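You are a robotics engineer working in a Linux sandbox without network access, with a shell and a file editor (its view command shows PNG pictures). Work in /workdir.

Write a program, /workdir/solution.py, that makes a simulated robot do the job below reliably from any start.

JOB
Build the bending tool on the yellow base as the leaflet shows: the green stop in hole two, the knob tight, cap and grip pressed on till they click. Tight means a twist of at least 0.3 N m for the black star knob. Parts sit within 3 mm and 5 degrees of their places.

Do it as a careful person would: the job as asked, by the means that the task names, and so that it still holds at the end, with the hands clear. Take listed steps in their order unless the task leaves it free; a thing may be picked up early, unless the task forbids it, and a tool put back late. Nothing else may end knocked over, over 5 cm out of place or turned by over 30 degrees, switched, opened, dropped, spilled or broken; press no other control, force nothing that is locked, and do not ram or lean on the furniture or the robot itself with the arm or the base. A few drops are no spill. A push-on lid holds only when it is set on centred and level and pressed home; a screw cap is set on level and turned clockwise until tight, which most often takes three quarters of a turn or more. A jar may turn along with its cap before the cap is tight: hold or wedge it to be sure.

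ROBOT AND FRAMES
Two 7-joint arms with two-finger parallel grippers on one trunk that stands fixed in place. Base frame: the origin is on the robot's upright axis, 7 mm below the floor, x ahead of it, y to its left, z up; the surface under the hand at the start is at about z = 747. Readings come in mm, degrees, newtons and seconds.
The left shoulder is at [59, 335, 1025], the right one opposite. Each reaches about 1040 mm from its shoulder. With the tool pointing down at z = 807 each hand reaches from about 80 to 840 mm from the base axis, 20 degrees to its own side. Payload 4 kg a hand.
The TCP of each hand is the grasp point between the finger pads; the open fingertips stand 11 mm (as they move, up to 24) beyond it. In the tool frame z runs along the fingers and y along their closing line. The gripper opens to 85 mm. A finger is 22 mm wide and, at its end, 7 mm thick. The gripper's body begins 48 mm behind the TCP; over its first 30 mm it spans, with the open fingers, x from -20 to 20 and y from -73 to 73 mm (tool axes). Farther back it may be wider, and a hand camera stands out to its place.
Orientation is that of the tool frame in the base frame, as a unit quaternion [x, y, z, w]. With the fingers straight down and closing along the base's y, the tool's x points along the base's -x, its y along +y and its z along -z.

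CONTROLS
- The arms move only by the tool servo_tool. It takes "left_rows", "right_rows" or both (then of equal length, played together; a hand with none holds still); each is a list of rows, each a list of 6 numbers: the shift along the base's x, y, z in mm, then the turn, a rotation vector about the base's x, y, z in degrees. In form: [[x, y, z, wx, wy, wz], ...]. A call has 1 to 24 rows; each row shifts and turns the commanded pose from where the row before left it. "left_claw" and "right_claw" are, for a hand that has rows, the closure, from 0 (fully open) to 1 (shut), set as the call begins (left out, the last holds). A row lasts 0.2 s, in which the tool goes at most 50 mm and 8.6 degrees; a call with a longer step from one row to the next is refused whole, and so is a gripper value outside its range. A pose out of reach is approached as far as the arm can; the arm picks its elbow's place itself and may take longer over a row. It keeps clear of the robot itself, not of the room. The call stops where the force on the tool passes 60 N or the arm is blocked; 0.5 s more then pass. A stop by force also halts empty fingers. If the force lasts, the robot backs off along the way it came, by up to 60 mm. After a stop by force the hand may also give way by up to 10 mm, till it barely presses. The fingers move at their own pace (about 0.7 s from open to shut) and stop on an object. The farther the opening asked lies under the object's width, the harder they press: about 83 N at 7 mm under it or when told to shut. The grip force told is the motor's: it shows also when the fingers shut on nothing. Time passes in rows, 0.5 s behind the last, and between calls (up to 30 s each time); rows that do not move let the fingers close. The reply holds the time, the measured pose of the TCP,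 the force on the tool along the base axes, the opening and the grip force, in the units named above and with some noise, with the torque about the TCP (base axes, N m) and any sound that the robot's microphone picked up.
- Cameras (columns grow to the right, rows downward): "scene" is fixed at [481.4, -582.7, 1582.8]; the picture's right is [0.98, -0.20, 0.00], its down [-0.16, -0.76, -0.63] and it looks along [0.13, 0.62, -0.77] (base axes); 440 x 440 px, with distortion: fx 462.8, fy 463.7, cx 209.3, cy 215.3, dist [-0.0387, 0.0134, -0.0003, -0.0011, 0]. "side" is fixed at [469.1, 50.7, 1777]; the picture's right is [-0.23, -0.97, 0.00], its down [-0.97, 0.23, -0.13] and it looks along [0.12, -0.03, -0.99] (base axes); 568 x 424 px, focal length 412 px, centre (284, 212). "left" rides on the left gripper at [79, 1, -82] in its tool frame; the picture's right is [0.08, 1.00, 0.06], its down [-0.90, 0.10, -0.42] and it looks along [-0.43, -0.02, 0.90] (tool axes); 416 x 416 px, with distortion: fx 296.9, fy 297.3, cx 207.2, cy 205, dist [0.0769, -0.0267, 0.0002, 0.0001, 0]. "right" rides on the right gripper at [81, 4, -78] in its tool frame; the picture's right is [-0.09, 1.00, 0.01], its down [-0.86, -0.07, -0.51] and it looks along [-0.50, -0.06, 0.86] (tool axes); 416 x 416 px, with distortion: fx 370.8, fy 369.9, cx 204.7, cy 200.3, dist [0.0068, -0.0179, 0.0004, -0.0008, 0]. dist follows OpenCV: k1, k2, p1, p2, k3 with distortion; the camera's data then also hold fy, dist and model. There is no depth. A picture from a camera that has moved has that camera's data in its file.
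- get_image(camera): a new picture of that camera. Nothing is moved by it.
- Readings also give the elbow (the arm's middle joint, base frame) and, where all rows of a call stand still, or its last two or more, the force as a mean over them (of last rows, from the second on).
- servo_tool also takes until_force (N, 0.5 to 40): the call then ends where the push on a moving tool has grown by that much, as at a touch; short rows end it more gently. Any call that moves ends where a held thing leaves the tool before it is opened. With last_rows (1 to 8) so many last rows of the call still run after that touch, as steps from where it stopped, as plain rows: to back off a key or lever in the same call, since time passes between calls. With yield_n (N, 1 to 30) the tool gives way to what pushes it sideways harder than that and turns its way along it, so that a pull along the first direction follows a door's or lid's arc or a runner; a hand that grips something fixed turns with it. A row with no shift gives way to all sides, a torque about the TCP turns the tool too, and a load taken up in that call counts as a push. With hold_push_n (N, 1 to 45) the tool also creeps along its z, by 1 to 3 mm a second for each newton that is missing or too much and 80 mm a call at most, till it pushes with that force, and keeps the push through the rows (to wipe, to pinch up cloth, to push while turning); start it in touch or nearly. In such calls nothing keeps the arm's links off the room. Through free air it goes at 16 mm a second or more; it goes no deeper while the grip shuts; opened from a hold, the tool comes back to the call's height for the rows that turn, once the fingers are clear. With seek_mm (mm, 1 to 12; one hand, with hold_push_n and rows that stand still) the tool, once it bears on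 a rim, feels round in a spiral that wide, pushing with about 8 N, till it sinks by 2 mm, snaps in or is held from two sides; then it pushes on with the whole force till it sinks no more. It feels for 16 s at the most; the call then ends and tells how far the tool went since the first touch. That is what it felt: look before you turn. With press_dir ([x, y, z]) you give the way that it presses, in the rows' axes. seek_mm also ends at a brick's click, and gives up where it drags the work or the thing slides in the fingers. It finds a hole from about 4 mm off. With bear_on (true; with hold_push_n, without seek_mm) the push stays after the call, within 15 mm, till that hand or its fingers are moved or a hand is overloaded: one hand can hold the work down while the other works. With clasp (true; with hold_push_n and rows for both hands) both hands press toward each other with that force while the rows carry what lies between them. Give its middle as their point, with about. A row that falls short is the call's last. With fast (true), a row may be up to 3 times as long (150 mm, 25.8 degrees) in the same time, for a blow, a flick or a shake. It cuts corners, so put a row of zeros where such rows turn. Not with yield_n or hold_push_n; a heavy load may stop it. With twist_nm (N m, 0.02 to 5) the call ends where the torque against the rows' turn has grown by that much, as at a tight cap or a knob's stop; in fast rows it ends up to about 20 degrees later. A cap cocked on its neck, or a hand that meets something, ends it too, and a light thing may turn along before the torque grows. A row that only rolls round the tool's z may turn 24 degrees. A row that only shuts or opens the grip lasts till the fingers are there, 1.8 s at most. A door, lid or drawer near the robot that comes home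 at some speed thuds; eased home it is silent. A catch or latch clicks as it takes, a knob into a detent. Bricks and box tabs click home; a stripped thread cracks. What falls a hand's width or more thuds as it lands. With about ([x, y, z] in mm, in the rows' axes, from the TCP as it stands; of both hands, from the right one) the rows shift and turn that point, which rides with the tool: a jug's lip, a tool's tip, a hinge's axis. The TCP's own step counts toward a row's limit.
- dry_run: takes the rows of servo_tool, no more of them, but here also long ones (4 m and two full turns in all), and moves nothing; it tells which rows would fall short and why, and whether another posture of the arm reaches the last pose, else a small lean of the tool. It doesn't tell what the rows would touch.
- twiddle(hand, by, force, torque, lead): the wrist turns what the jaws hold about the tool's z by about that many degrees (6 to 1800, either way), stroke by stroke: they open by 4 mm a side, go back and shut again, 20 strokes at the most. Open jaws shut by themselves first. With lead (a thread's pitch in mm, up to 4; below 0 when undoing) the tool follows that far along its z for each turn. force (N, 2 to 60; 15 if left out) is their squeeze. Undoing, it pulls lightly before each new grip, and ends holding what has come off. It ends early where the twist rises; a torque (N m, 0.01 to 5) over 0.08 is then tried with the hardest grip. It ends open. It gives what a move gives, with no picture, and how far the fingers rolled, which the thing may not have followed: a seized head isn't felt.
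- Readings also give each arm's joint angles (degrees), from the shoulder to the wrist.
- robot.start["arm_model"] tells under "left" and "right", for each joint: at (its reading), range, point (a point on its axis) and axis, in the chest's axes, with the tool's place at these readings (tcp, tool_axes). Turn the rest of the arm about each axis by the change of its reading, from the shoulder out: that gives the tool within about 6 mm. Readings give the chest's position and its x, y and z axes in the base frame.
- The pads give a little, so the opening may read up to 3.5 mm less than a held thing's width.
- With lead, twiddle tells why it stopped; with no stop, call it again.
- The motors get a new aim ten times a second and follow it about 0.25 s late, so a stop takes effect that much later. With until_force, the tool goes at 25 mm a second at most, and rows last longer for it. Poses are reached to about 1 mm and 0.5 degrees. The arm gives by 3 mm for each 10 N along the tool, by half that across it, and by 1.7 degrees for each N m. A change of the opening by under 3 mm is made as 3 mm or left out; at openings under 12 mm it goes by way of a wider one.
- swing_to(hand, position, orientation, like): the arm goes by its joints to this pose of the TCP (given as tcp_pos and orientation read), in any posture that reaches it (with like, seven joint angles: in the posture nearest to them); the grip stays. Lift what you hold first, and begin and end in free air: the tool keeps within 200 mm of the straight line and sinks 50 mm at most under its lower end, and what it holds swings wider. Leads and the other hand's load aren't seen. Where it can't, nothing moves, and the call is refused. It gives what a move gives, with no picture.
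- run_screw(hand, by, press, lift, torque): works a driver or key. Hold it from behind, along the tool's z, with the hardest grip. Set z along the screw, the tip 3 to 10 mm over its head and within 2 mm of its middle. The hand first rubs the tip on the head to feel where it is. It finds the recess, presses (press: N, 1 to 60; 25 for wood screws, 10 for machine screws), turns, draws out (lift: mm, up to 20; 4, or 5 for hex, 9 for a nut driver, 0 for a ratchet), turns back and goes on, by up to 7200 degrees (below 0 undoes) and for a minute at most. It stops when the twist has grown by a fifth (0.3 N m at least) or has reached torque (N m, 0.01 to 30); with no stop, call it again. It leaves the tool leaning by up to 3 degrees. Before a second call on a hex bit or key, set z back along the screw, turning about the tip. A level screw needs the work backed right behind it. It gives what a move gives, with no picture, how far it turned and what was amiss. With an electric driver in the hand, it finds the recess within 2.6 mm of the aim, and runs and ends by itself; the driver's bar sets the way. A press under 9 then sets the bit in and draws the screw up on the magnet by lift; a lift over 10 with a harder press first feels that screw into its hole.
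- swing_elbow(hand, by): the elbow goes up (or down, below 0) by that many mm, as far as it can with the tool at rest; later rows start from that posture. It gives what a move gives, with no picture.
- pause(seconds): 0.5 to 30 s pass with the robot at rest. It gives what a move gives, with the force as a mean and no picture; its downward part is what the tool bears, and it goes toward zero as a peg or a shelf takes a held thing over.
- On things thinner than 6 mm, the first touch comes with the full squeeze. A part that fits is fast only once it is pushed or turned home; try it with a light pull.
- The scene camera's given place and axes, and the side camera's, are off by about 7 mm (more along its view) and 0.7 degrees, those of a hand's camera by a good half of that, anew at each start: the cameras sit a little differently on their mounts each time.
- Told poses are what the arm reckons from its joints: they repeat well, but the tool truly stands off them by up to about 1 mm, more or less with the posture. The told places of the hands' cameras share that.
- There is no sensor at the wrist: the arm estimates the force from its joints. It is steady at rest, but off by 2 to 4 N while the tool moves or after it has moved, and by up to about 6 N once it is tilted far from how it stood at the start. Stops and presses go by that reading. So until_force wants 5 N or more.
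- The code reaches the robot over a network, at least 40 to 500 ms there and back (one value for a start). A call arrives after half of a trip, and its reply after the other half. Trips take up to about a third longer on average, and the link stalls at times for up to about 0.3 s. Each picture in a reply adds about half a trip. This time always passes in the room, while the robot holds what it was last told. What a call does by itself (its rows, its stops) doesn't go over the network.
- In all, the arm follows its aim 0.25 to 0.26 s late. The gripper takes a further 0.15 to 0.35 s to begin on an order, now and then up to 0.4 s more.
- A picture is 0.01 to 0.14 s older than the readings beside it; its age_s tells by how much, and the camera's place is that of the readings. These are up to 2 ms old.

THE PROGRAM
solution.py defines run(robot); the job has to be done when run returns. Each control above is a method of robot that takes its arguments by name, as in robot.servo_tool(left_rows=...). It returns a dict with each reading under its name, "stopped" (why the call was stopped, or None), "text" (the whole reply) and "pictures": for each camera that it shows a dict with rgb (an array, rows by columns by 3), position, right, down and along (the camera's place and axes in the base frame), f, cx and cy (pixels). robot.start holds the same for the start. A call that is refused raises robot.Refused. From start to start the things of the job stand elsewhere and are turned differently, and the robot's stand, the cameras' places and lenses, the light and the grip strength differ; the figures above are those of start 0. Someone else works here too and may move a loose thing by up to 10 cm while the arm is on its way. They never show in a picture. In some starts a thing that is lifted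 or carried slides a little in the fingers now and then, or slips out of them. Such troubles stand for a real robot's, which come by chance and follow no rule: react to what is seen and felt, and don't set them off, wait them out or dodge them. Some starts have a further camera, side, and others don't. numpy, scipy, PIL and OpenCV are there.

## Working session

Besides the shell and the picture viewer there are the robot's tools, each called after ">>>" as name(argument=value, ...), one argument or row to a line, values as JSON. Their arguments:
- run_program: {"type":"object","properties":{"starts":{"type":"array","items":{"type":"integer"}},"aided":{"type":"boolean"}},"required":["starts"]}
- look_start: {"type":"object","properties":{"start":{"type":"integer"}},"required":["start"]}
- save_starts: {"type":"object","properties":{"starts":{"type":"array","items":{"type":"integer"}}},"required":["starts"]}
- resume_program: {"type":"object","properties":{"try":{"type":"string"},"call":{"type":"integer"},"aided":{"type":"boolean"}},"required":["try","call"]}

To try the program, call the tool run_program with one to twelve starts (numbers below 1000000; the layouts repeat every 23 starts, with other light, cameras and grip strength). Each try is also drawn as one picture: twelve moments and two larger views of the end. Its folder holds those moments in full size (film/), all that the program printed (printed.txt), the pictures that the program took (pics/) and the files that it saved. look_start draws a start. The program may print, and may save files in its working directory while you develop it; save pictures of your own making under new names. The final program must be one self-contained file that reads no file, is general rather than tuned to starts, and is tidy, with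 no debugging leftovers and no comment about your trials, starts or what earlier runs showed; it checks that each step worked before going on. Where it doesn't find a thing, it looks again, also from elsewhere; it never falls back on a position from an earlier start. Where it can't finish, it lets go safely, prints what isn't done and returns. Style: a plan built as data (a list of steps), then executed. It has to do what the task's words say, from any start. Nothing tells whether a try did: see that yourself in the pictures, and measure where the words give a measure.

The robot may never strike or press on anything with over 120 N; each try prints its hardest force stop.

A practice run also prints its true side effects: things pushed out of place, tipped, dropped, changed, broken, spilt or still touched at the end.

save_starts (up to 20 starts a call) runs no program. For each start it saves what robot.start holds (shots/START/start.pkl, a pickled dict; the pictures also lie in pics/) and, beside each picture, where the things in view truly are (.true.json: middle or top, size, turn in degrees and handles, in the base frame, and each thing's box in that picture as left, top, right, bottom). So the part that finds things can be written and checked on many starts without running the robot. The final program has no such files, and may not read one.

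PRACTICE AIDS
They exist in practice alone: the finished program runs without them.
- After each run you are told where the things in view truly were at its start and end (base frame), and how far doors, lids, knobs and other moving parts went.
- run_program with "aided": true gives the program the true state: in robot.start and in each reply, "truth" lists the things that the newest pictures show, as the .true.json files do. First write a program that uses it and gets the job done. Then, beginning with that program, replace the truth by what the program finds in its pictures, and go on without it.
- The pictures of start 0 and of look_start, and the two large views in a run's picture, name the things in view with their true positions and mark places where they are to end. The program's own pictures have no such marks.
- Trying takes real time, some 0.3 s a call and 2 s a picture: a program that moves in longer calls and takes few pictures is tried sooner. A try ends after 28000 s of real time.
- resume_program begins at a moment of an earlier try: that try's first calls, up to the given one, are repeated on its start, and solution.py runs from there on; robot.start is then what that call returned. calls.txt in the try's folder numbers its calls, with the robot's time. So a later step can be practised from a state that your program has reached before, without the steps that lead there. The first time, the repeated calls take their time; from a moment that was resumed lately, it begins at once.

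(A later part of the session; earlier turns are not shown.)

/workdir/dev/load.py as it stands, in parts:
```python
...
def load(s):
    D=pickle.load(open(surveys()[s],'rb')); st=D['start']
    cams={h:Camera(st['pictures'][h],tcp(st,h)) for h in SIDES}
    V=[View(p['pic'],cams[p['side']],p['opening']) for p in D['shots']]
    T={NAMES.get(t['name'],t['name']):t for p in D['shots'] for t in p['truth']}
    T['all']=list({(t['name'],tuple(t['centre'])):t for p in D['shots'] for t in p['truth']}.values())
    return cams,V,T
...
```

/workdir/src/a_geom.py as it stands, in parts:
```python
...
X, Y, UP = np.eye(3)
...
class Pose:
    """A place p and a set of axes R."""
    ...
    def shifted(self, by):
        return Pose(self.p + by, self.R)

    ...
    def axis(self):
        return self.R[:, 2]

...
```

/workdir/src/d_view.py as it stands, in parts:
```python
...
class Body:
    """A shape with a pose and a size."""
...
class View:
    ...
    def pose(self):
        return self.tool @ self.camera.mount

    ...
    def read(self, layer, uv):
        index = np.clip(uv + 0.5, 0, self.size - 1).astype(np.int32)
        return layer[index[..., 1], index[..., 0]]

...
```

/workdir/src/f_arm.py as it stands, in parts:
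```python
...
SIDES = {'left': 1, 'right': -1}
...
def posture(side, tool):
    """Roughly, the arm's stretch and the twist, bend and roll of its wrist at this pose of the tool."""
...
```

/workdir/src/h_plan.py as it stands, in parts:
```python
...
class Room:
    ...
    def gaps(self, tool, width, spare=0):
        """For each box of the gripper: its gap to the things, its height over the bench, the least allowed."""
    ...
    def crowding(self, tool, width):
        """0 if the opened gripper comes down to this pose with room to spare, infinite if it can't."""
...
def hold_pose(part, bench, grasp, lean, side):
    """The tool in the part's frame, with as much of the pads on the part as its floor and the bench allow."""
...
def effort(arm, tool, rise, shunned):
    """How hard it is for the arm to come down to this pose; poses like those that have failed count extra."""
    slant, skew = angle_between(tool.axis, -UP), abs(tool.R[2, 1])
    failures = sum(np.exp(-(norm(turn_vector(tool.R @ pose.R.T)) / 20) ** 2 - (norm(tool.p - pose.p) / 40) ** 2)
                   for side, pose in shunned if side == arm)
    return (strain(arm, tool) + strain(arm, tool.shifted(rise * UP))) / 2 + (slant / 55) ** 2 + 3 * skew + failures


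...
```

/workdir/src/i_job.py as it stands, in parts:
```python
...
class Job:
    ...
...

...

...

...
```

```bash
        return pose.shifted(rise * UP + pull * unit(([59, 335 * SIDES[hand.side], 0] - pose.p) * [1, 1, 0]))

    def trouble(route):
        poses = [pose for a, b in zip([hand.aim] + route, route) for pose in way(hand.side, a, b, 20)[1:]]
        return sum(20 * ramp(room.leeway(hand, pose), 25, 0) ** 3 + ramp(strain(hand.side, pose), 0.7, 1.3) ** 2
                   for pose in poses)

    routes = [(0, [goal])]
    for rise, pull in itertools.product((30, 70, 130), (0, 60, 150)):
        first, last = drawn_in(hand.aim, rise, pull), drawn_in(goal, rise, pull)
        upright = Pose([450, (first.p[1] + last.p[1]) / 2, room.bench + 240], tool_axes(0))
        cost = 0.2 + (rise + pull) / 300
        routes += [(cost, [first, last, goal]), (cost + 0.7, [first, upright, last, goal])]
    return cheapest(routes, trouble)[1]


def plan_view(room, hand, spot, distance, earlier):
    """A pose from which the hand's camera sees the spot, and from another side than the earlier views did."""
    options = []
    for facing, lean, extra in itertools.product(ANY_SIDE, range(-15, 46, 15), (0, 60, 130)):
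        axes = tool_axes(facing, lean)
        ray = axes @ hand.camera.mount.R @ unit([0, -0.1, 1])
        tool = Pose(spot - (distance + extra) * ray - axes @ hand.camera.mount.p, axes)
        likeness = sum(np.exp(-(angle_between(ray, spot - view.pose.p) / 25) ** 2)
                       + np.exp(-(wrap(facing - view.tool.yaw) / 50) ** 2) for view in earlier)
        if tool.p[2] > room.bench + 125:
            options.append((strain(hand.side, tool) + 2 * likeness + extra / 100
                            + norm(turn_vector(axes @ hand.aim.R.T)) / 400, tool))
    return cheapest(options, lambda tool: 0 if room.leeway(hand, tool) > 25 else np.inf)[1]
EOF
cat > src/i_job.py <<'EOF'


# ---------------------------------------------------------------- the job

class Step(NamedTuple):
    """A part, the thing that carries it, and its seat on that thing. entry is how far above the seat it
    meets its post or hole, proud how far above the seat it rests until the finish takes it home."""
    part: str
    on: str
    seat: np.ndarray
    entry: float
    proud: float = 0
    finish: str = ''


PLAN = [
    Step('ring', 'base', 20 * UP, entry=74.5),
    Step('lever', 'base', 28 * UP, entry=66.5),
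    Step('die', 'base', 50 * UP, entry=44.5),
    Step('washer', 'base', 74 * UP, entry=20.5),
    Step('knob', 'base', 80 * UP, entry=14.5, proud=8.3, finish='screw'),
    Step('pin', 'lever', ROLLER_SEAT * X + 8 * UP, entry=14),
    Step('roller', 'lever', ROLLER_SEAT * X + 25 * UP, entry=30),
    Step('cap', 'lever', ROLLER_SEAT * X + 46 * UP, entry=9, proud=1.3, finish='press'),
    Step('grip', 'lever', SPIGOT * X + LEVER_TOP * UP, entry=40, proud=1.3, finish='press'),
    Step('stop', 'base', HOLES[2] + 6 * UP, entry=14),
]
ROUGH_BENCH = 742
TIGHT = 0.55
LEVER_DROOP = 0.9
POKES = [radius * heading(angle) for radius, count in ((0, 1), (0.9, 5), (1.8, 9), (2.8, 12))
         for angle in np.arange(count) * 360 / count]


class Job:
    """The two hands and what they know of the bench."""

    def __init__(self, robot):
        self.hands = {side: Hand(robot, side) for side in SIDES}
        self.hand = self.hands['left']
        self.things, self.done, self.shunned = {}, [], []
        self.clutter = None

    @property
    def base(self):
        return self.things['base']

    def others(self, *names):
        return [body for name, body in self.things.items() if name not in names]

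    def room(self, *without):
        return Room(self.others(*without), self.base.pose.p[2])

    def seat(self, step, lift=0.0):
        carrier = self.things[step.on]
        if step.on == 'lever' and 'lever' not in self.done:
            carrier = self.seated(PLAN[1])
        return Pose(carrier.point(step.seat + lift * UP), carrier.pose.R)

    def seated(self, step, lift=0.0):
        return Body(step.part, self.seat(step, lift), self.base.scale)

    # ------------------------------------------------------------ getting about

    def travel(self, goal):
        for pose in plan_route(self.room(), self.hand, goal) if self.things else [goal]:
            self.hand.go(pose, 30 if self.hand.load else 45)

    def use(self, side):
        """Changes to this hand, parking the other."""
        if side != self.hand.side:
            self.travel(self.hand.parking)
            self.hand = self.hands[side]
        return self.hand

    # ------------------------------------------------------------ looking

    def survey(self, shift=0):
        """Views of the whole work area from above."""
        views, axes = [], tool_axes(0, 28)
        for side in sorted(SIDES, key=lambda side: side != self.hand.side):
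            hand = self.use(side)
            hand.open_to(85)
            for y, xs in ((450, (420, 610, 800)), (270, (800, 610, 420)), (90, (420, 610, 800))):
                for x in xs:
                    eye = np.array([x - abs(shift), y * SIDES[side] + 30 + shift, ROUGH_BENCH + 395])
                    self.travel(Pose(eye - axes @ hand.camera.mount.p, axes))
                    views.append(hand.look())
        return views

    def look_at(self, spot, distances, side=None):
        """Views of the spot from different sides."""
        hand, views = self.use(side or self.hand.side), []
        hand.open_to(85)
        for distance in distances:
            pose = plan_view(self.room(), hand, spot, distance, views)
            if pose:
                self.travel(pose)
                views.append(hand.look())
        return views

    def nearest_side(self, spot):
        return min(SIDES, key=lambda side: abs(spot[1] - 335 * SIDES[side]) - 150 * (side == self.hand.side))

    def take_stock(self):
        """Measures the base, and with it the cameras; then finds all the rest."""
        self.use('right')
        for shift in (0, 50, -50):
            views = self.survey(shift)
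            spot = spot_base(views, ROUGH_BENCH + PLATE)
            foot = Pose(spot - PLATE * UP, turn(-90 * UP))
            self.things = {'base': Body('base', foot, 1.0), 'leaflet': Body('leaflet', foot @ Pose(140 * Y, turn(60 * X)), 1.0)}
            close = [view for side in (self.hand.side, *set(SIDES) - {self.hand.side})
                     for view in self.look_at(spot, (330, 270, 270, 250), side)]
            base = measure_base(spot, views + close)
            if base:
                self.things = {'base': base, 'leaflet': find_leaflet(views, base)}
                self.things.update(find_things(USUAL_WAYS, views + close, base, self.others()))
                self.clutter = (edginess(views, base.pose.p[2]) > 0.3) & ~ndimage.binary_dilation(cells_under(self.others()), iterations=12)
                log('base', base.pose.p, base.pose.yaw, base.scale, {n: round(getattr(b, 'score', 0), 2) for n, b in self.things.items()})  # DEV
                keep('stock', self, views + close)  # DEV
                return
        raise Setback('the yellow base was not found')

    def search(self, name):
        """Looks for a loose part: near where it was last, then all over the bench."""
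        last = self.things.pop(name, None)
        looks = [lambda shift=shift: self.survey(shift) for shift in (25, -40)]
        if last:
            spot = np.r_[last.middle[:2], self.base.pose.p[2]]
            looks.insert(0, lambda: self.look_at(spot, (360, 330, 330, 300), self.nearest_side(spot)))
        for look in looks:
            views = look()
            keep('search_' + name, self, views)  # DEV
            found = find_things({name: USUAL_WAYS[name] + TUMBLED_WAYS.get(name, [])}, views, self.base, self.others())
            if found:
                return self.things.update(found)
        raise Setback(f'the {name} was not found')

    def locate(self, name):
        """Takes a close look at a loose part, searching for it if it isn't where it was."""
        for _ in range(3):
            if name in self.things:
                spot = self.things[name].middle
                distances = (300, 270, 270) if name == 'lever' else (230, 230)
                views = self.look_at(spot, distances, self.nearest_side(spot))
                part, share = fit_loose(self.things[name], views)
                log('locate', name, part.pose.p, part.pose.p - self.things[name].pose.p, share, edge_scores(part, views), off(part))  # DEV
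                keep('locate_' + name, self, views, part)  # DEV
                if share > 0.4:
                    sunk = self.base.pose.p[2] - part.skin[:, 2].min()
                    self.things[name] = part.at(part.pose.shifted(sunk * UP * (sunk > -1.5 and name != 'lever')))
                    return
            self.search(name)
        raise Setback(f'the {name} could not be made out')

    def follow_lever(self, views, shift=np.zeros(3)):
        """Measures how the fitted lever is turned on the post; shift is how far off the views show the base."""
        lever = self.things['lever']
        blinds = self.others('lever', 'leaflet') + ([self.hand.carried()] if self.hand.load else [])
        seen, share = fit(lever.at(lever.pose.shifted(shift)), views, (0, 0, 0), (0, 0, 5), blinds, (12, 6, 4, 2.5),
                          Pose(lever.pose.p + shift))
        log('   lever', wrap(seen.pose.yaw - self.base.pose.yaw), share)  # DEV
        if share > 0.3:
            self.things['lever'] = seen.at(seen.pose.shifted(-shift))

    # ------------------------------------------------------------ handling

    def pick(self, name, transfer):
        hand, part = self.use(transfer.side), self.things[name]
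        self.shunned.append((hand.side, part.pose @ transfer.hold))
        self.travel((part.pose @ transfer.hold).shifted(HOVER * UP))
        hand.open_to(transfer.width + 2 * FINGER_GAP)
        for lift, reaches in ((45, (12, 7, 4, 2.5)), (15, (6, 4, 2.5))):
            hand.go((part.pose @ transfer.hold).shifted(lift * UP), 5, until_force=12)
            view = hand.look()
            seen, share = fit(part, [view], (3, 3, 0), (0, 0, 2), self.others(name), reaches, Pose(part.middle))
            log('   track', lift, seen.pose.p - part.pose.p, wrap(seen.pose.yaw - part.pose.yaw), share)  # DEV
            keep('track_' + name, self, [view], seen)  # DEV
            if share < 0.3:
                raise Setback(f'the {name} is no longer where it was')
            self.things[name] = part = seen
        short = hand.lower(part.pose @ transfer.hold)
        if short > 2.5:
            raise Setback(f'the fingers met something on their way to the {name}')
        hand.open_to(transfer.width - 3.5 if name == 'grip' else 0)
        view = hand.look()
        if abs(hand.opening - transfer.width + 1) > 4:
            raise Setback(f'the fingers did not close on the {name}')
        seen, share = fit(part, [view], (2, 2, 0), (0, 0, 2), self.others(name), frame=Pose(part.middle))
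        log('   shut', short, hand.opening, transfer.width, hand.reading('grip_force'), seen.pose.p - part.pose.p, share)  # DEV
        keep('shut_' + name, self, [view], seen)  # DEV
        hand.load = self.things.pop(name).at(view.tool.inv() @ seen.pose)
        log('   load-plan', hand.load.pose.p - transfer.hold.inv().p, turn_vector(hand.load.pose.R @ transfer.hold.R))  # DEV
        self.check_hold(view, adopt=False)  # DEV
        hand.lift(15, 4)
        hand.lift(HOVER - 15, 20)
        hand.aim = hand.tool
        self.shunned.pop()
        self.check_hold(hand.look())

    def check_hold(self, view, adopt=True):
        """Sees whether the load still sits in the fingers as it did, and notes it if it has slid."""
        hand = self.hand
        held, lever = hand.carried(view.tool), hand.load.name == 'lever'
        seen, share = fit(held, [view], (3, 0.3, 3), (lever, 6, 3 * lever), reaches=(8, 5, 3, 2.5),
                          frame=view.tool @ Pose(15 * UP))
        slide, tilt = norm(seen.pose.p - held.pose.p), angle_between(seen.pose.axis, held.pose.axis)
        log('   hold', (seen.pose.p - held.pose.p) @ view.tool.R, turn_vector(seen.pose.R @ held.pose.R.T) @ view.tool.R, share, hand.opening, off(held))  # DEV
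        keep('hold_' + held.name, self, [view], seen)  # DEV
        if adopt and (lever or slide > 1.5 or tilt > 2.5):
            hand.load = seen.at(view.tool.inv() @ seen.pose)

    def free_places(self, name):
        """Places on the bare bench for the part, clear of the things and of the finished tool, nearest first."""
        part = self.things.get(name) or self.hand.carried()
        taken = cells_under(self.others(name) + [self.seated(step) for step in PLAN])
        space = CELL * np.minimum(ndimage.distance_transform_edt(~taken), ndimage.distance_transform_edt(~self.clutter) + 10)
        spots = [self.base.pose([x, y, 0]) for x in range(-300, 301, 30) for y in range(-250, 81, 30)]
        tilt, yaws = {'lever': (4.7, range(0, 360, 30)), 'grip': (90, range(0, 360, 60))}.get(name, (0, ONCE))
        for spot, yaw in itertools.product(sorted(spots, key=lambda spot: norm(spot - part.middle)), yaws):
            place = laid(name, part.scale, tilt, yaw, spot)
            cells = np.rint((place.skin[::9, :2] - AREA[0, 0]) / CELL).astype(int)
            if cells.min() >= 0 and space[tuple(cells.T)].min() > 40:
                yield place

    def plan_fitting(self, step, part):
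        return plan_transfer(self.room(step.part), part, self.seat(step, step.proud), step.entry + 25,
                             GRASPS[step.part], self.shunned)

    def plan_aside(self, step):
        """How to lay the part down where it is in nobody's way and can be fitted from."""
        name, best, tried = step.part, Transfer(), 0
        room, grasps = self.room(name), GRASPS[name] + MAKESHIFT_GRASPS.get(name, [])
        for place in itertools.islice(self.free_places(name), 60):
            transfer = plan_transfer(room, self.things[name], place.pose, HOVER, grasps, self.shunned)
            if transfer.cost < best.cost:
                best = min(best, transfer._replace(cost=transfer.cost + self.plan_fitting(step, place).cost),
                           key=lambda option: option.cost)
            tried += best.cost < np.inf
            if tried > (20 if name == 'lever' else 6):
                break
        return best

    def set_aside(self, step):
        transfer = self.plan_aside(step)
        log('aside', step.part, describe(transfer, self.things[step.part]))  # DEV
        if not transfer.side:
            raise Setback(f'the {step.part} lies where neither hand can take it')
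        self.pick(step.part, transfer)
        self.put_down(transfer.target)

    def put_down(self, target):
        hand = self.hand
        goal = target @ hand.load.pose.inv()
        self.travel(goal.shifted(HOVER * UP))
        hand.go(goal.shifted(15 * UP), 5, until_force=12)
        if hand.lower(goal.shifted(-3 * UP)) > 9:
            raise Setback(f'something is in the way of putting the {hand.load.name} down')
        self.release(HOVER)

    def release(self, rise):
        part = self.hand.carried()
        self.things[part.name] = part
        self.hand.let_go()
        self.hand.lift(rise)

    # ------------------------------------------------------------ fitting

    def sight(self, step, spin):
        """Looks at the load over its seat; gives the tool's pose for having it rest there."""
        hand = self.hand
        view = hand.look()
        self.check_hold(view)
        seen, share = fit(self.base, [view], (1, 1, 1), others=self.others('base', 'leaflet') + [hand.carried()])
        shift = seen.pose.p - self.base.pose.p
        log('   sight', shift, share, view.sees(self.base))  # DEV
        shift *= view.sees(self.base) > 0.35 and share > 0.3 and norm(shift) < 3
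        if step.on == 'lever':
            self.follow_lever([view], shift)
        return self.seat(step, step.proud).shifted(shift) @ spin @ hand.load.pose.inv()

    def insert(self, step, target):
        """Lowers the load onto its seat, feeling about for the way in where it is held up."""
        hand, spin = self.hand, self.seat(step, step.proud).inv() @ target
        entry = (step.entry - step.proud) * self.base.scale
        goal = target @ hand.load.pose.inv()
        self.shunned.append((hand.side, goal))
        self.travel(goal.shifted((entry + 25) * UP))
        for lift in (8, 3):
            goal = self.sight(step, spin)
            hand.go(goal.shifted((entry + lift) * target.axis), 4, until_force=10)
        if step.part == 'grip':
            goal = self.feel_down(goal, target.axis, entry - 14)
            hand.open_to(0)
        self.feel_down(goal, target.axis, 0)
        self.shunned.pop()

    def feel_down(self, goal, axis, height):
        """Gets down along the axis to this height over the goal; gives the goal as it was felt to be."""
        hand = self.hand
        for count, poke in enumerate(POKES):
            if count:
                hand.lift(2)
                hand.go(goal.shifted(poke + (hand.aim.p[2] - goal.p[2]) * axis))
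            short = hand.lower(goal.shifted(poke + (height - 3) * axis), force=min(8 + count, 14)) - 3
            log('   poke', count, short, hand.tool.p - goal.p, hand.reading('ft_force'), off(hand.carried()))  # DEV
            if short < 1.8:
                return goal.shifted(poke)
        raise Setback(f'the {hand.load.name} would not go down onto its seat')

    def press(self):
        """Presses the load harder and harder until it clicks."""
        hand = self.hand
        for force in (12, 22, 30, 36, 41, 45):
            if 'snap' not in hand.sounds:
                hand.push_down(force)
                log('   press', force, hand.tool.p, hand.reading('ft_force'), hand.sounds.split())  # DEV
        hand.push_down(1)
        if 'snap' not in hand.sounds:
            raise Setback(f'the {hand.load.name} did not click')

    def screw(self):
        """Turns the knob, stroke by stroke, until it is tight."""
        knob = self.things['knob']
        plan = plan_stroke(self.room('knob'), knob, self.shunned)
        if not plan:
            raise Setback('neither hand can turn the knob')
        hand, stroke = self.use(plan[0]), plan[1]
        log('   stroke', plan[0], len(stroke), stroke[0].yaw, angle_between(stroke[0].axis, -UP))  # DEV
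        wide, rows = 42 * knob.scale + 2 * FINGER_GAP, rows_along(stroke)
        self.travel(stroke[0].shifted(40 * UP))
        hand.open_to(wide)
        hand.go(stroke[0], 4, until_force=10)
        idle, firm = hand.twist(12), 0
        for _ in range(8 * 60 // len(rows)):
            hand.open_to(0)
            if abs(hand.opening - 38 * knob.scale) > 5:
                raise Setback('the fingers did not close on the knob')
            at = 0
            while at < len(rows) and firm < 2:
                hand.push_down(5, rows[at:at + 1])
                twist = hand.twist() - idle
                firm = firm + 1 if twist > TIGHT else 0
                if twist < 0.2:
                    hand.push_down(5, rows[at + 1:], twist_nm=0.5)
                at = max(at + 1, np.argmin([norm(turn_vector(pose.R @ hand.tool.R.T)) for pose in stroke]))
                log('   twist', at, twist, hand.tool.p - stroke[at].p, hand.opening, hand.reading('ft_force'))  # DEV
            sunk = (hand.tool.p[2] - stroke[0].p[2]) * UP
            hand.open_to(wide)
            hand.aim = hand.tool
            if firm == 2:
                return hand.lift(50)
            hand.send(rows_along([hand.tool] + [pose.shifted(sunk) for pose in stroke[::-1]]))
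        raise Setback('the knob did not get tight')

    def check_seated(self, step):
        """Sees that the part sits on its seat."""
        self.things[step.part] = self.seated(step)
        if step.part == 'lever':
            self.things['lever'].pose @= Pose(0.3 * UP, turn(LEVER_DROOP * Y))
        views = self.look_at(self.things[step.part].middle, (240, 240))
        if 'lever' in (step.part, *self.done):
            self.follow_lever(views)
        part = self.things['lever'] if step.part == 'lever' else self.seated(step)
        seen, share = fit(part, views, (1, 1, 3), (0, 3 * (step.part == 'lever'), 0), others=self.others(step.part, 'leaflet'), reaches=(7, 5, 3, 2.5))
        log('seated', step.part, seen.pose.p - part.pose.p, angle_between(seen.pose.axis, UP), share, off(seen))  # DEV
        keep('seated_' + step.part, self, views, seen)  # DEV
        self.things[step.part] = part

    def make_way(self, step):
        """Sets aside the loose parts that this one would cover."""
        outline = cKDTree(self.seated(step).skin[:, :2])
        for later in PLAN[len(self.done) + 1:]:
            if later.part in self.things and outline.query(self.things[later.part].skin[:, :2])[0].min() < 20:
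                self.locate(later.part)
                self.set_aside(later)

    def carry_out(self, step):
        self.make_way(step)
        self.locate(step.part)
        transfer = self.plan_fitting(step, self.things[step.part])
        if not transfer.side:
            self.set_aside(step)
            self.locate(step.part)
            transfer = self.plan_fitting(step, self.things[step.part])
        if not transfer.side:
            raise Setback(f'neither hand can take the {step.part} to its seat')
        log('fit', step.part, describe(transfer, self.things[step.part]))  # DEV
        self.pick(step.part, transfer)
        self.hand.sounds = ''
        self.insert(step, transfer.target)
        if step.finish == 'press':
            self.press()
        self.release(max(step.entry, 30) + 25)
        if step.finish == 'screw':
            self.screw()
        self.check_seated(step)
        self.done.append(step.part)


def run(robot):
    job = Job(robot)
    job.take_stock()
    for step in PLAN:
        job.carry_out(step)
    job.travel(job.hand.parking)
EOF
cat > dev/tail.py <<'EOF'


# ---- development harness
import pickle, time, traceback
np.set_printoptions(precision=2, suppress=True, linewidth=220)
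TRUE_NAMES={'bar stop':'stop','thrust ring':'ring','bending lever':'lever','forming die':'die','thick washer':'washer','roller pin':'pin','steel roller':'roller','black star knob':'knob','pin cap':'cap','lever grip':'grip'}
DEV=dict(truth={},kept=[],calls=0,t=0,pics={})
def log(*a): print(f"[{DEV['calls']} {DEV['t']:.0f}s]",*[f'{x:.2f}' if isinstance(x,(float,np.floating)) else x for x in a])
def off(b):
    t=DEV['truth'].get(b.name)
    if t is None: return ''
    sk=b.skin; return f"err {np.round(b.middle-t['centre'],1)} tilt {t.get('tilt')}"
def describe(t,part):
    if not t.side: return 'none'
    a,b=part.pose@t.hold,t.target@t.hold
    return f"{t.side} cost {t.cost:.2f} pick yaw {a.yaw:.0f} slant {angle_between(a.axis,-UP):.0f} {np.round(posture(t.side,a))} place {np.round(t.target.p)} yaw {b.yaw:.0f} slant {angle_between(b.axis,-UP):.0f} {np.round(posture(t.side,b))}"
def plain(b): return b and (b.name,b.pose.p,b.pose.R,b.scale)
def keep(tag,job,views,body=None):
    DEV['kept'].append(dict(tag=tag,call=DEV['calls'],things=[plain(b) for b in job.things.values()],body=plain(body),load=plain(job.hand.load),side=job.hand.side,done=list(job.done),truth=dict(DEV['truth']),
        views=[(v.number,[s for s,h in job.hands.items() if h.camera is v.camera][0],v.opening) for v in views],
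        cams={s:(h.camera.told.p,h.camera.told.R,h.camera.mount.p,h.camera.mount.R,np.median(h.camera.casts,0)) for s,h in job.hands.items()}))
_view_init=View.__init__
def _init(self,picture,camera,opening):
    _view_init(self,picture,camera,opening); self.number=DEV['calls']; DEV['pics'][self.number]={k:v for k,v in picture.items() if k!='rgb'}
    DEV['pics'][self.number]['png']=cv2.imencode('.png',picture['rgb'])[1]
View.__init__=_init
class Spy:
    def __init__(s,r): s.r=r; s.start=r.start; s.Refused=r.Refused
    def __getattr__(s,n):
        def call(**k):
            o=getattr(s.r,n)(**k); DEV['calls']+=1; DEV['t']=o.get('t',DEV['t'])
            if n=='get_image':
                for t in o.get('truth') or []:
                    if t['name'] in TRUE_NAMES: DEV['truth'][TRUE_NAMES[t['name']]]=t
            st=o.get('stopped')
            if st and 'as much as was asked' not in st: log('!! stopped',st)
            if o.get('heard'): log('!! heard',o['heard'])
            if n!='dry_run' and 'out of reach' in o['text']: log('!! reach',[l for l in o['text'].split('\n') if 'reach' in l or 'joint angles' in l])
            return o
        return call
_run=run
def run(robot):
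    t=time.process_time()
    try: _run(Spy(robot))
    except Exception: print(traceback.format_exc()[-900:])
    log('cpu',time.process_time()-t)
    pickle.dump(dict(kept=DEV['kept'],pics=DEV['pics']),open('kept.pkl','wb'))
EOF
cat > dev/t4.py <<'EOF'
exec(open('/workdir/dev/load.py').read())
exec(open('/workdir/dev/tail.py').read())
for s in [int(a) for a in sys.argv[1:]]:
    f=f'/workdir/dev/things{s}.pkl'
    if not os.path.exists(f):
        cams,V,T,b=loadcal(s); L=find_leaflet(V[:18],b); F=find_things(USUAL_WAYS,V,b,[b,L]); bs=[b,L,*F.values()]
        pickle.dump(([plain(x) for x in bs],(edginess(V[:18], b.pose.p[2]) > 0.3) & ~ndimage.binary_dilation(cells_under(bs), iterations=12)),open(f,'wb'))
    th,cl=pickle.load(open(f,'rb'))
    j=Job.__new__(Job); j.things={n:Body(n,Pose(p,R),k) for n,p,R,k in th}; j.done=[]; j.shunned=[]; j.clutter=cl
    j.locate=lambda n:None
    def aside(step):
        t0=time.time(); t=j.plan_aside(step); print(s,'  ASIDE',step.part,describe(t,j.things[step.part]),f'w {t.width:.0f} {time.time()-t0:.0f}s')
        if t.side: j.things[step.part]=j.things[step.part].at(t.target)
    j.set_aside=aside; out=[]
    for step in PLAN:
        j.make_way(step); t0=time.time(); t=j.plan_fitting(step,j.things[step.part]); t1=time.time()-t0
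        if not t.side: aside(step); t=j.plan_fitting(step,j.things[step.part])
        out.append(f'{step.part} {t.side[:1]} {t.cost:.1f}/{angle_between((t.target@t.hold).axis,-UP) if t.side else 0:.0f}')
        if t.cost>2.2: print(s,step.part,describe(t,j.things[step.part]),f'{t1:.1f}s')
        j.things[step.part]=j.seated(step); j.done.append(step.part)
        if step.part=='knob':
            p=plan_stroke(j.room('knob'),j.seated(step,8.3),[]); out.append(f'(stroke {p[0][0]} {len(p[1])} {angle_between(p[1][0].axis,-UP):.0f})')
    print(s,' | '.join(out),'clutter',cl.mean().round(2),flush=True)
EOF
export OMP_NUM_THREADS=1; (time python dev/t4.py 1 2 4 5 6 7 > /tmp/a.txt 2>&1) & python dev/t4.py 8 9 10 11 12 13 14 > /tmp/b.txt 2>&1; wait; cat /tmp/a.txt /tmp/b.txt; df -h /workdir | tail -1
```

```text
1 ring l 1.3/36 | lever r 0.4/10 | die l 0.1/0 | washer l 0.1/0 | knob l 0.1/0 | (stroke l 31 0) | pin l 0.3/12 | roller r 0.3/12 | cap r 0.3/12 | grip r 2.1/48 | stop l 0.1/0 clutter 0.14
2   ASIDE grip none w 0 44s
2   ASIDE grip none w 0 62s
2 grip none 1.1s
2 ring l 1.2/36 | lever r 0.2/0 | die l 0.1/0 | washer l 0.1/0 | knob l 0.2/12 | (stroke l 21 0) | pin l 0.2/0 | roller l 0.2/0 | cap r 0.2/0 | grip  inf/0 | stop l 0.1/0 clutter 0.17
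4   ASIDE stop left cost 0.17 pick yaw -52 slant 12 [644.  11.  53. -24.] place [587. -13. 740.] yaw -60 slant 12 [581.  14.  43. -20.] w 27 2s
4   ASIDE grip none w 0 47s
4 grip none 0.8s
4 ring l 1.3/36 | lever l 1.7/30 | die l 0.1/0 | washer l 0.1/0 | knob l 0.0/0 | (stroke l 21 0) | pin l 0.1/0 | roller l 0.2/0 | cap r 0.5/12 | grip  inf/0 | stop l 0.2/12 clutter 0.16
5   ASIDE die right cost 0.27 pick yaw -43 slant 0 [633.  18.  60. -75.] place [ 571. -187.  739.] yaw -30 slant 0 [535.  21.  45. -63.] w 52 4s
5   ASIDE lever right cost 2.40 pick yaw 9 slant 25 [687.  24.  47. -18.] place [327. 128. 741.] yaw 88 slant 24 [582.  11.  39.  63.] w 12 2s
5 ring r 1.2/36 | lever r 0.6/0 | die r 0.2/12 | washer r 0.2/12 | knob r 0.4/12 | (stroke l 31 0) | pin r 0.2/12 | roller l 0.3/12 | cap r 0.3/12 | grip l 1.6/48 | stop l 0.1/0 clutter 0.15
6   ASIDE knob right cost 0.20 pick yaw -42 slant 0 [651.  17.  64. -70.] place [ 669. -196.  740.] yaw 60 slant 0 [628.  17.  60.  37.] w 35 1s
6   ASIDE lever right cost 2.20 pick yaw 4 slant 25 [642.  36.  40. -39.] place [ 447. -139.  741.] yaw 58 slant 24 [491.  17.  29.  75.] w 11 2s
6 ring l 1.3/36 | lever r 0.5/10 | die l 0.1/0 | washer l 0.1/0 | knob r 0.2/12 | (stroke l 21 0) | pin l 0.2/0 | roller r 0.2/0 | cap l 0.4/12 | grip l 1.7/48 | stop l 0.3/12 clutter 0.11
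7   ASIDE cap right cost 0.08 pick yaw 70 slant 0 [579.  19.  52.  45.] place [ 612. -310.  744.] yaw 15 slant 0 [556.  20.  49.  -3.] w 23 2s
7   ASIDE lever right cost 2.07 pick yaw -3 slant 25 [633.  34.  39. -35.] place [361.  -0. 745.] yaw 88 slant 24 [552.  14.  40.  77.] w 12 1s
7 ring l 1.2/36 | lever r 0.5/10 | die r 0.2/0 | washer l 0.3/12 | knob r 0.2/12 | (stroke r 21 0) | pin r 0.1/0 | roller r 0.1/0 | cap r 0.3/0 | grip r 2.1/60 | stop l 0.2/12 clutter 0.07
8   ASIDE grip none w 0 9s
8 pin right cost 2.83 pick yaw 28 slant 48 [709.  39.  24. -29.] place [ 669. -170.  776.] yaw 115 slant 48 [713.  27.  97. 118.] 0.2s
8   ASIDE grip none w 0 11s
8 grip none 0.2s
8 ring l 1.2/36 | lever r 1.3/20 | die l 0.5/24 | washer r 0.2/12 | knob r 0.2/0 | (stroke r 21 0) | pin r 2.8/48 | roller r 0.3/12 | cap r 0.1/0 | grip  inf/0 | stop r 0.2/0 clutter 0.1
9 ring l 1.4/36 | lever r 0.6/20 | die l 0.1/0 | washer l 0.1/0 | knob l 0.1/0 | (stroke l 21 0) | pin l 0.1/0 | roller l 0.2/0 | cap l 0.1/0 | grip l 1.9/48 | stop l 0.1/0 clutter 0.16
10 ring l 1.7/36 | lever l 1.1/30 | die l 0.3/0 | washer l 0.2/12 | knob l 0.2/12 | (stroke l 31 0) | pin l 0.4/12 | roller l 0.3/12 | cap r 0.7/24 | grip r 1.9/48 | stop l 0.2/0 clutter 0.14
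11   ASIDE roller right cost 0.11 pick yaw -11 slant 0 [635.  18.  59. -35.] place [ 619. -261.  731.] yaw 75 slant 0 [566.  20.  49.  53.] w 33 3s
11 lever left cost 2.20 pick yaw 86 slant 30 [715.  15.  70.  93.] place [623. -18. 759.] yaw 98 slant 30 [614.  16.  39. 112.] 0.0s
11   ASIDE grip none w 0 29s
11 grip none 0.5s
11 ring l 1.3/36 | lever l 2.2/30 | die r 0.1/0 | washer l 0.2/0 | knob r 0.1/0 | (stroke l 31 0) | pin r 0.2/12 | roller r 0.2/0 | cap r 0.1/0 | grip  inf/0 | stop l 0.1/0 clutter 0.12
12   ASIDE knob right cost 0.08 pick yaw -21 slant 0 [568.  20.  51. -47.] place [ 535. -301.  739.] yaw 60 slant 0 [480.  24.  40.  35.] w 35 1s
12 ring l 1.3/36 | lever r 1.1/10 | die r 0.1/0 | washer r 0.2/12 | knob r 0.1/0 | (stroke r 21 0) | pin r 0.5/24 | roller r 0.2/0 | cap r 0.3/0 | grip l 1.9/48 | stop l 0.2/12 clutter 0.09
13   ASIDE cap right cost 0.08 pick yaw 3 slant 0 [533.  21.  46. -28.] place [ 499. -216.  749.] yaw 75 slant 0 [460.  25.  38.  38.] w 21 3s
13   ASIDE grip right cost 4.60 pick yaw 103 slant 30 [619.  15.  63. 115.] place [ 624. -303.  762.] yaw -120 slant 30 [ 700.   34.   96. -145.] w 25 3s
13   ASIDE grip none w 0 17s
13 grip none 0.3s
13 ring l 1.2/36 | lever r 1.6/10 | die r 0.2/0 | washer l 0.2/12 | knob l 0.5/24 | (stroke r 31 0) | pin l 0.5/12 | roller r 0.1/0 | cap r 0.2/0 | grip  inf/0 | stop l 0.2/0 clutter 0.11
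14   ASIDE grip right cost 2.82 pick yaw -76 slant 30 [650.  15.  66. -69.] place [ 718. -314.  746.] yaw 120 slant 30 [590.  57.  57.  64.] w 27 4s
14 grip right cost 3.25 pick yaw -60 slant 30 [ 590.   57.   57. -116.] place [ 621. -222.  786.] yaw 119 slant 60 [558.  73.  84.  35.] 0.6s
14 ring l 1.3/36 | lever r 0.9/20 | die r 0.1/0 | washer l 0.2/12 | knob l 0.1/12 | (stroke r 21 0) | pin l 0.4/12 | roller r 0.2/0 | cap r 0.2/12 | grip r 3.2/60 | stop l 0.1/0 clutter 0.09
/dev/vda        252G  2.0G   80G   3% /
real	5m28.161s
user	5m26.248s
sys	0m1.061s
```

```bash
cd /workdir && cat > dev/t5.py <<'EOF'
exec(open('/workdir/dev/load.py').read())
exec(open('/workdir/dev/tail.py').read())
for s in [int(a) for a in sys.argv[1:]]:
    th,cl=pickle.load(open(f'/workdir/dev/things{s}.pkl','rb'))
    j=Job.__new__(Job); j.things={n:Body(n,Pose(p,R),k) for n,p,R,k in th}; j.done=[]; j.shunned=[]; j.clutter=cl
    for st in PLAN[:8]: j.things[st.part]=j.seated(st); j.done.append(st.part)
    g=j.things['grip']; room=j.room('grip'); G=GRASPS['grip'][0]; print(s,g.pose.p,g.pose.axis)
    for arm in SIDES:
        for lean in (-72,-60,-48,-36,-24,48,60):
            o=[]
            for side in (0,180):
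                t=g.pose@hold_pose(g,room.bench,G,lean,side)
                if t.axis[2]<0: o.append(f'pick {effort(arm,t,110,[]):.1f} {np.round(posture(arm,t))} {np.round(posture(arm,t.shifted(110*UP)))} cr {room.crowding(t,26):.1f}')
            c=[(effort(arm,t,65,[])+room.crowding(t,26),round(t.yaw)) for side in ANY_SIDE for t in [j.seat(PLAN[8])@hold_pose(g,room.bench,G,lean,side)]]
            print(' ',arm,lean,*o,'place',np.round(min(c),1))
EOF
OMP_NUM_THREADS=1 python dev/t5.py 2 4 11
```

```text
2 [569.7  -84.64 752.88] [ 0.13  0.99 -0.  ]
  left -72 pick 0.1 [599.   2.  45. -71.] [616.   2.  58. -68.] cr inf place [   2.2 -144. ]
  left -60 pick 0.4 [580.  22.  41. -92.] [592.  18.  51. -84.] cr inf place [   1.5 -144. ]
  left -48 pick 0.9 [ 569.   42.   42. -114.] [ 574.   35.   50. -102.] cr inf place [   0.9 -144. ]
  left -36 pick 1.5 [ 569.   57.   49. -132.] [ 564.   51.   53. -120.] cr inf place [   0.5 -159. ]
  left -24 pick 2.3 [ 578.   66.   59. -143.] [ 562.   63.   60. -134.] cr inf place [   0.4 -159. ]
  left 48 pick 0.6 [569.  42.  42.  66.] [574.  35.  50.  78.] cr inf place [   1.1 -114. ]
  left 60 pick 0.4 [580.  22.  41.  88.] [592.  18.  51.  96.] cr inf place [   1.7 -114. ]
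  right -72 pick inf [ 659.   28.   78. -146.] [ 674.   26.   90. -142.] cr inf place [  2.6 141. ]
  right -60 pick 1.2 [ 703.   34.   96. -145.] [ 713.   34.  107. -140.] cr inf place [  1.5 126. ]
  right -48 pick inf [ 745.   42.  115. -137.] [ 748.   45.  123. -133.] cr inf place [  0.9 -69. ]
  right -36 pick inf [ 783.   50.  123. -136.] [ 780.   53.  129. -131.] cr inf place [  0.5 126. ]
  right -24 pick inf [ 818.   58.  129. -134.] [ 806.   62.  135. -127.] cr inf place [  0.3 -54. ]
  right 48 pick inf [745.  42. 115.  43.] [748.  45. 123.  47.] cr inf place [ 1.3 96. ]
  right 60 pick 0.9 [703.  34.  96.  35.] [713.  34. 107.  40.] cr inf place [  2.1 -54. ]
4 [567.4   48.24 752.51] [-0.33  0.95 -0.  ]
  left -72 pick 0.4 [488.   2.  25. -52.] [508.   1.  40. -49.] cr 0.2 place [   2.2 -128. ]
  left -60 pick inf [ 451.   42.   16. -100.] [467.  22.  29. -75.] cr 0.2 place [   1.5 -128. ]
  left -48 pick inf [ 427.   86.   24. -151.] [ 433.   58.   27. -116.] cr inf place [   1. -143.]
  left -36 pick inf [ 417.   98.   37. -171.] [ 410.   83.   36. -148.] cr inf place [   0.5 -143. ]
  left -24 pick inf [ 423.   99.   52. -180.] [ 401.   93.   49. -165.] cr inf place [   0.3 -143. ]
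  left 48 pick 1.0 [427.  86.  24.  29.] [433.  58.  27.  64.] cr inf place [  1.1 -98. ]
  left 60 pick inf [451.  42.  16.  80.] [467.  22.  29. 105.] cr 0.2 place [ 1.7 52. ]
  right -72 pick 0.7 [ 695.   31.   82. -129.] [ 709.   30.   95. -124.] cr 0.2 place [  2.3 142. ]
  right -60 pick inf [ 727.   39.   99. -126.] [ 736.   41.  110. -119.] cr 0.2 place [  1.4 -83. ]
  right -48 pick inf [ 759.   49.  109. -125.] [ 763.   51.  116. -120.] cr inf place [  0.9 -98. ]
  right -36 pick inf [ 790.   58.  115. -125.] [ 787.   60.  120. -119.] cr inf place [  0.5 142. ]
  right -24 pick inf [ 820.   66.  120. -124.] [ 808.   70.  125. -117.] cr inf place [  0.3 142. ]
  right 48 pick inf [759.  49. 109.  55.] [763.  51. 116.  60.] cr inf place [ 1.1 97. ]
  right 60 pick inf [727.  39.  99.  54.] [736.  41. 110.  61.] cr 0.2 place [ 1.8 97. ]
11 [ 739.69 -260.25  743.84] [-0.16  0.99 -0.  ]
  left -72 pick inf [798.   2.  75. -47.] [809.   2.  83. -45.] cr inf place [   2.6 -172. ]
  left -60 pick inf [756.   9.  66. -54.] [764.   8.  74. -51.] cr inf place [   1.7 -172. ]
  left -48 pick 1.5 [722.  24.  52. -68.] [725.  21.  60. -61.] cr inf place [   1. -172.]
  left -36 pick 1.3 [701.  48.  43. -93.] [695.  42.  46. -83.] cr inf place [  0.8 173. ]
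  left -24 pick 1.7 [ 693.   71.   45. -115.] [ 678.   67.   45. -107.] cr inf place [  0.9 173. ]
  left 48 pick 1.5 [722.  24.  52. 112.] [725.  21.  60. 119.] cr inf place [  1. -82.]
  left 60 pick inf [756.   9.  66. 126.] [764.   8.  74. 129.] cr inf place [1.7 8. ]
  right -72 pick 0.5 [ 693.   34.   76. -110.] [ 706.   32.   87. -105.] cr inf place [  1.9 -97. ]
  right -60 pick 0.8 [ 705.   44.   83. -116.] [ 713.   43.   93. -109.] cr inf place [  1.3 -97. ]
  right -48 pick 1.4 [ 721.   54.   92. -117.] [ 723.   54.   99. -110.] cr inf place [   0.9 -112. ]
  right -36 pick inf [ 741.   65.  101. -113.] [ 735.   66.  106. -107.] cr inf place [  0.5 -82. ]
  right -24 pick inf [ 762.   74.  105. -116.] [ 749.   76.  109. -108.] cr inf place [  0.3 -67. ]
  right 48 pick 1.4 [721.  54.  92.  63.] [723.  54.  99.  70.] cr inf place [ 1.2 83. ]
  right 60 pick 0.8 [705.  44.  83.  64.] [713.  43.  93.  71.] cr inf place [ 1.9 98. ]
```

```bash
cd /workdir && cat >> dev/t5.py <<'EOF'
    for lean in (-72,-60,-48):
        t=g.pose@hold_pose(g,room.bench,G,lean,180); print(t.p,room.bench,*room.gaps(t,26,5))
    print({n:b.pose.p.round() for n,b in j.things.items()})
EOF
OMP_NUM_THREADS=1 python dev/t5.py 4 11 | grep -v pick
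```

```text
4 [567.4   48.24 752.51] [-0.33  0.95 -0.  ]
[552.1   92.69 766.26] 739.5125818170025 [20.19 15.15 14.67  9.32 55.08 68.64 74.56 92.14] [  1.87   7.89  38.02  57.92 105.13  88.26 111.91 174.09] [1.2 1.5 2.5 3.  8.  6.  6.  8. ]
[551.08  95.66 765.94] 739.5125818170025 [18.8  13.72  8.7  11.3  52.37 58.12 73.31 80.89] [  1.78   7.54  33.2   51.73  93.64  70.67 112.97 168.5 ] [1.2 1.5 2.5 3.  8.  6.  6.  8. ]
[550.28  97.97 764.72] 739.5125818170025 [17.05 12.02  2.3  10.34 52.15 43.88 71.41 73.27] [  1.73   7.04  26.93  43.1   76.4   50.17 109.28 155.72] [1.2 1.5 2.5 3.  8.  6.  6.  8. ]
{'base': array([635., 174., 740.]), 'leaflet': array([851., 155., 740.]), 'lever': array([635., 174., 766.]), 'cap': array([641., 125., 810.]), 'ring': array([635., 174., 758.]), 'stop': array([696.,  55., 739.]), 'die': array([635., 174., 787.]), 'holder': array([624., 390., 739.]), 'washer': array([635., 174., 810.]), 'grip': array([567.,  48., 753.]), 'knob': array([635., 174., 815.]), 'roller': array([641., 125., 790.]), 'stand': array([ 677., -272.,  739.]), 'pin': array([641., 125., 774.]), 'rest': array([793., 144., 739.])}
11 [ 739.69 -260.25  743.84] [-0.16  0.99 -0.  ]
[ 731.63 -211.43  757.32] 730.6928177496723 [44.18 36.36 14.77  1.21 47.78 57.99 72.16 87.83] [  1.75   7.76  37.89  57.8  105.    88.13 111.79 173.96] [1.2 1.5 2.5 3.  8.  6.  6.  8. ]
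[ 731.12 -208.36  757.  ] 730.6928177496723 [43.52 34.69 13.85  0.99 48.11 47.52 62.8  81.66] [  1.67   7.43  33.08  51.62  93.53  70.56 112.86 168.38] [1.2 1.5 2.5 3.  8.  6.  6.  8. ]
[ 730.72 -205.97  755.8 ] 730.6928177496723 [43.72 34.31 13.56 -6.51 46.72 42.   57.35 80.42] [  1.64   6.94  26.83  43.01  76.31  50.07 109.18 155.62] [1.2 1.5 2.5 3.  8.  6.  6.  8. ]
{'base': array([623., -18., 731.]), 'leaflet': array([828.,  27., 731.]), 'ring': array([623., -18., 751.]), 'cap': array([631., -70., 807.]), 'lever': array([623., -18., 759.]), 'stop': array([578., 316., 730.]), 'washer': array([623., -18., 807.]), 'grip': array([ 740., -260.,  744.]), 'die': array([623., -18., 782.]), 'holder': array([600., 203., 731.]), 'knob': array([623., -18., 813.]), 'stand': array([ 755., -444.,  731.]), 'roller': array([631., -70., 785.]), 'pin': array([631., -70., 768.])}
```

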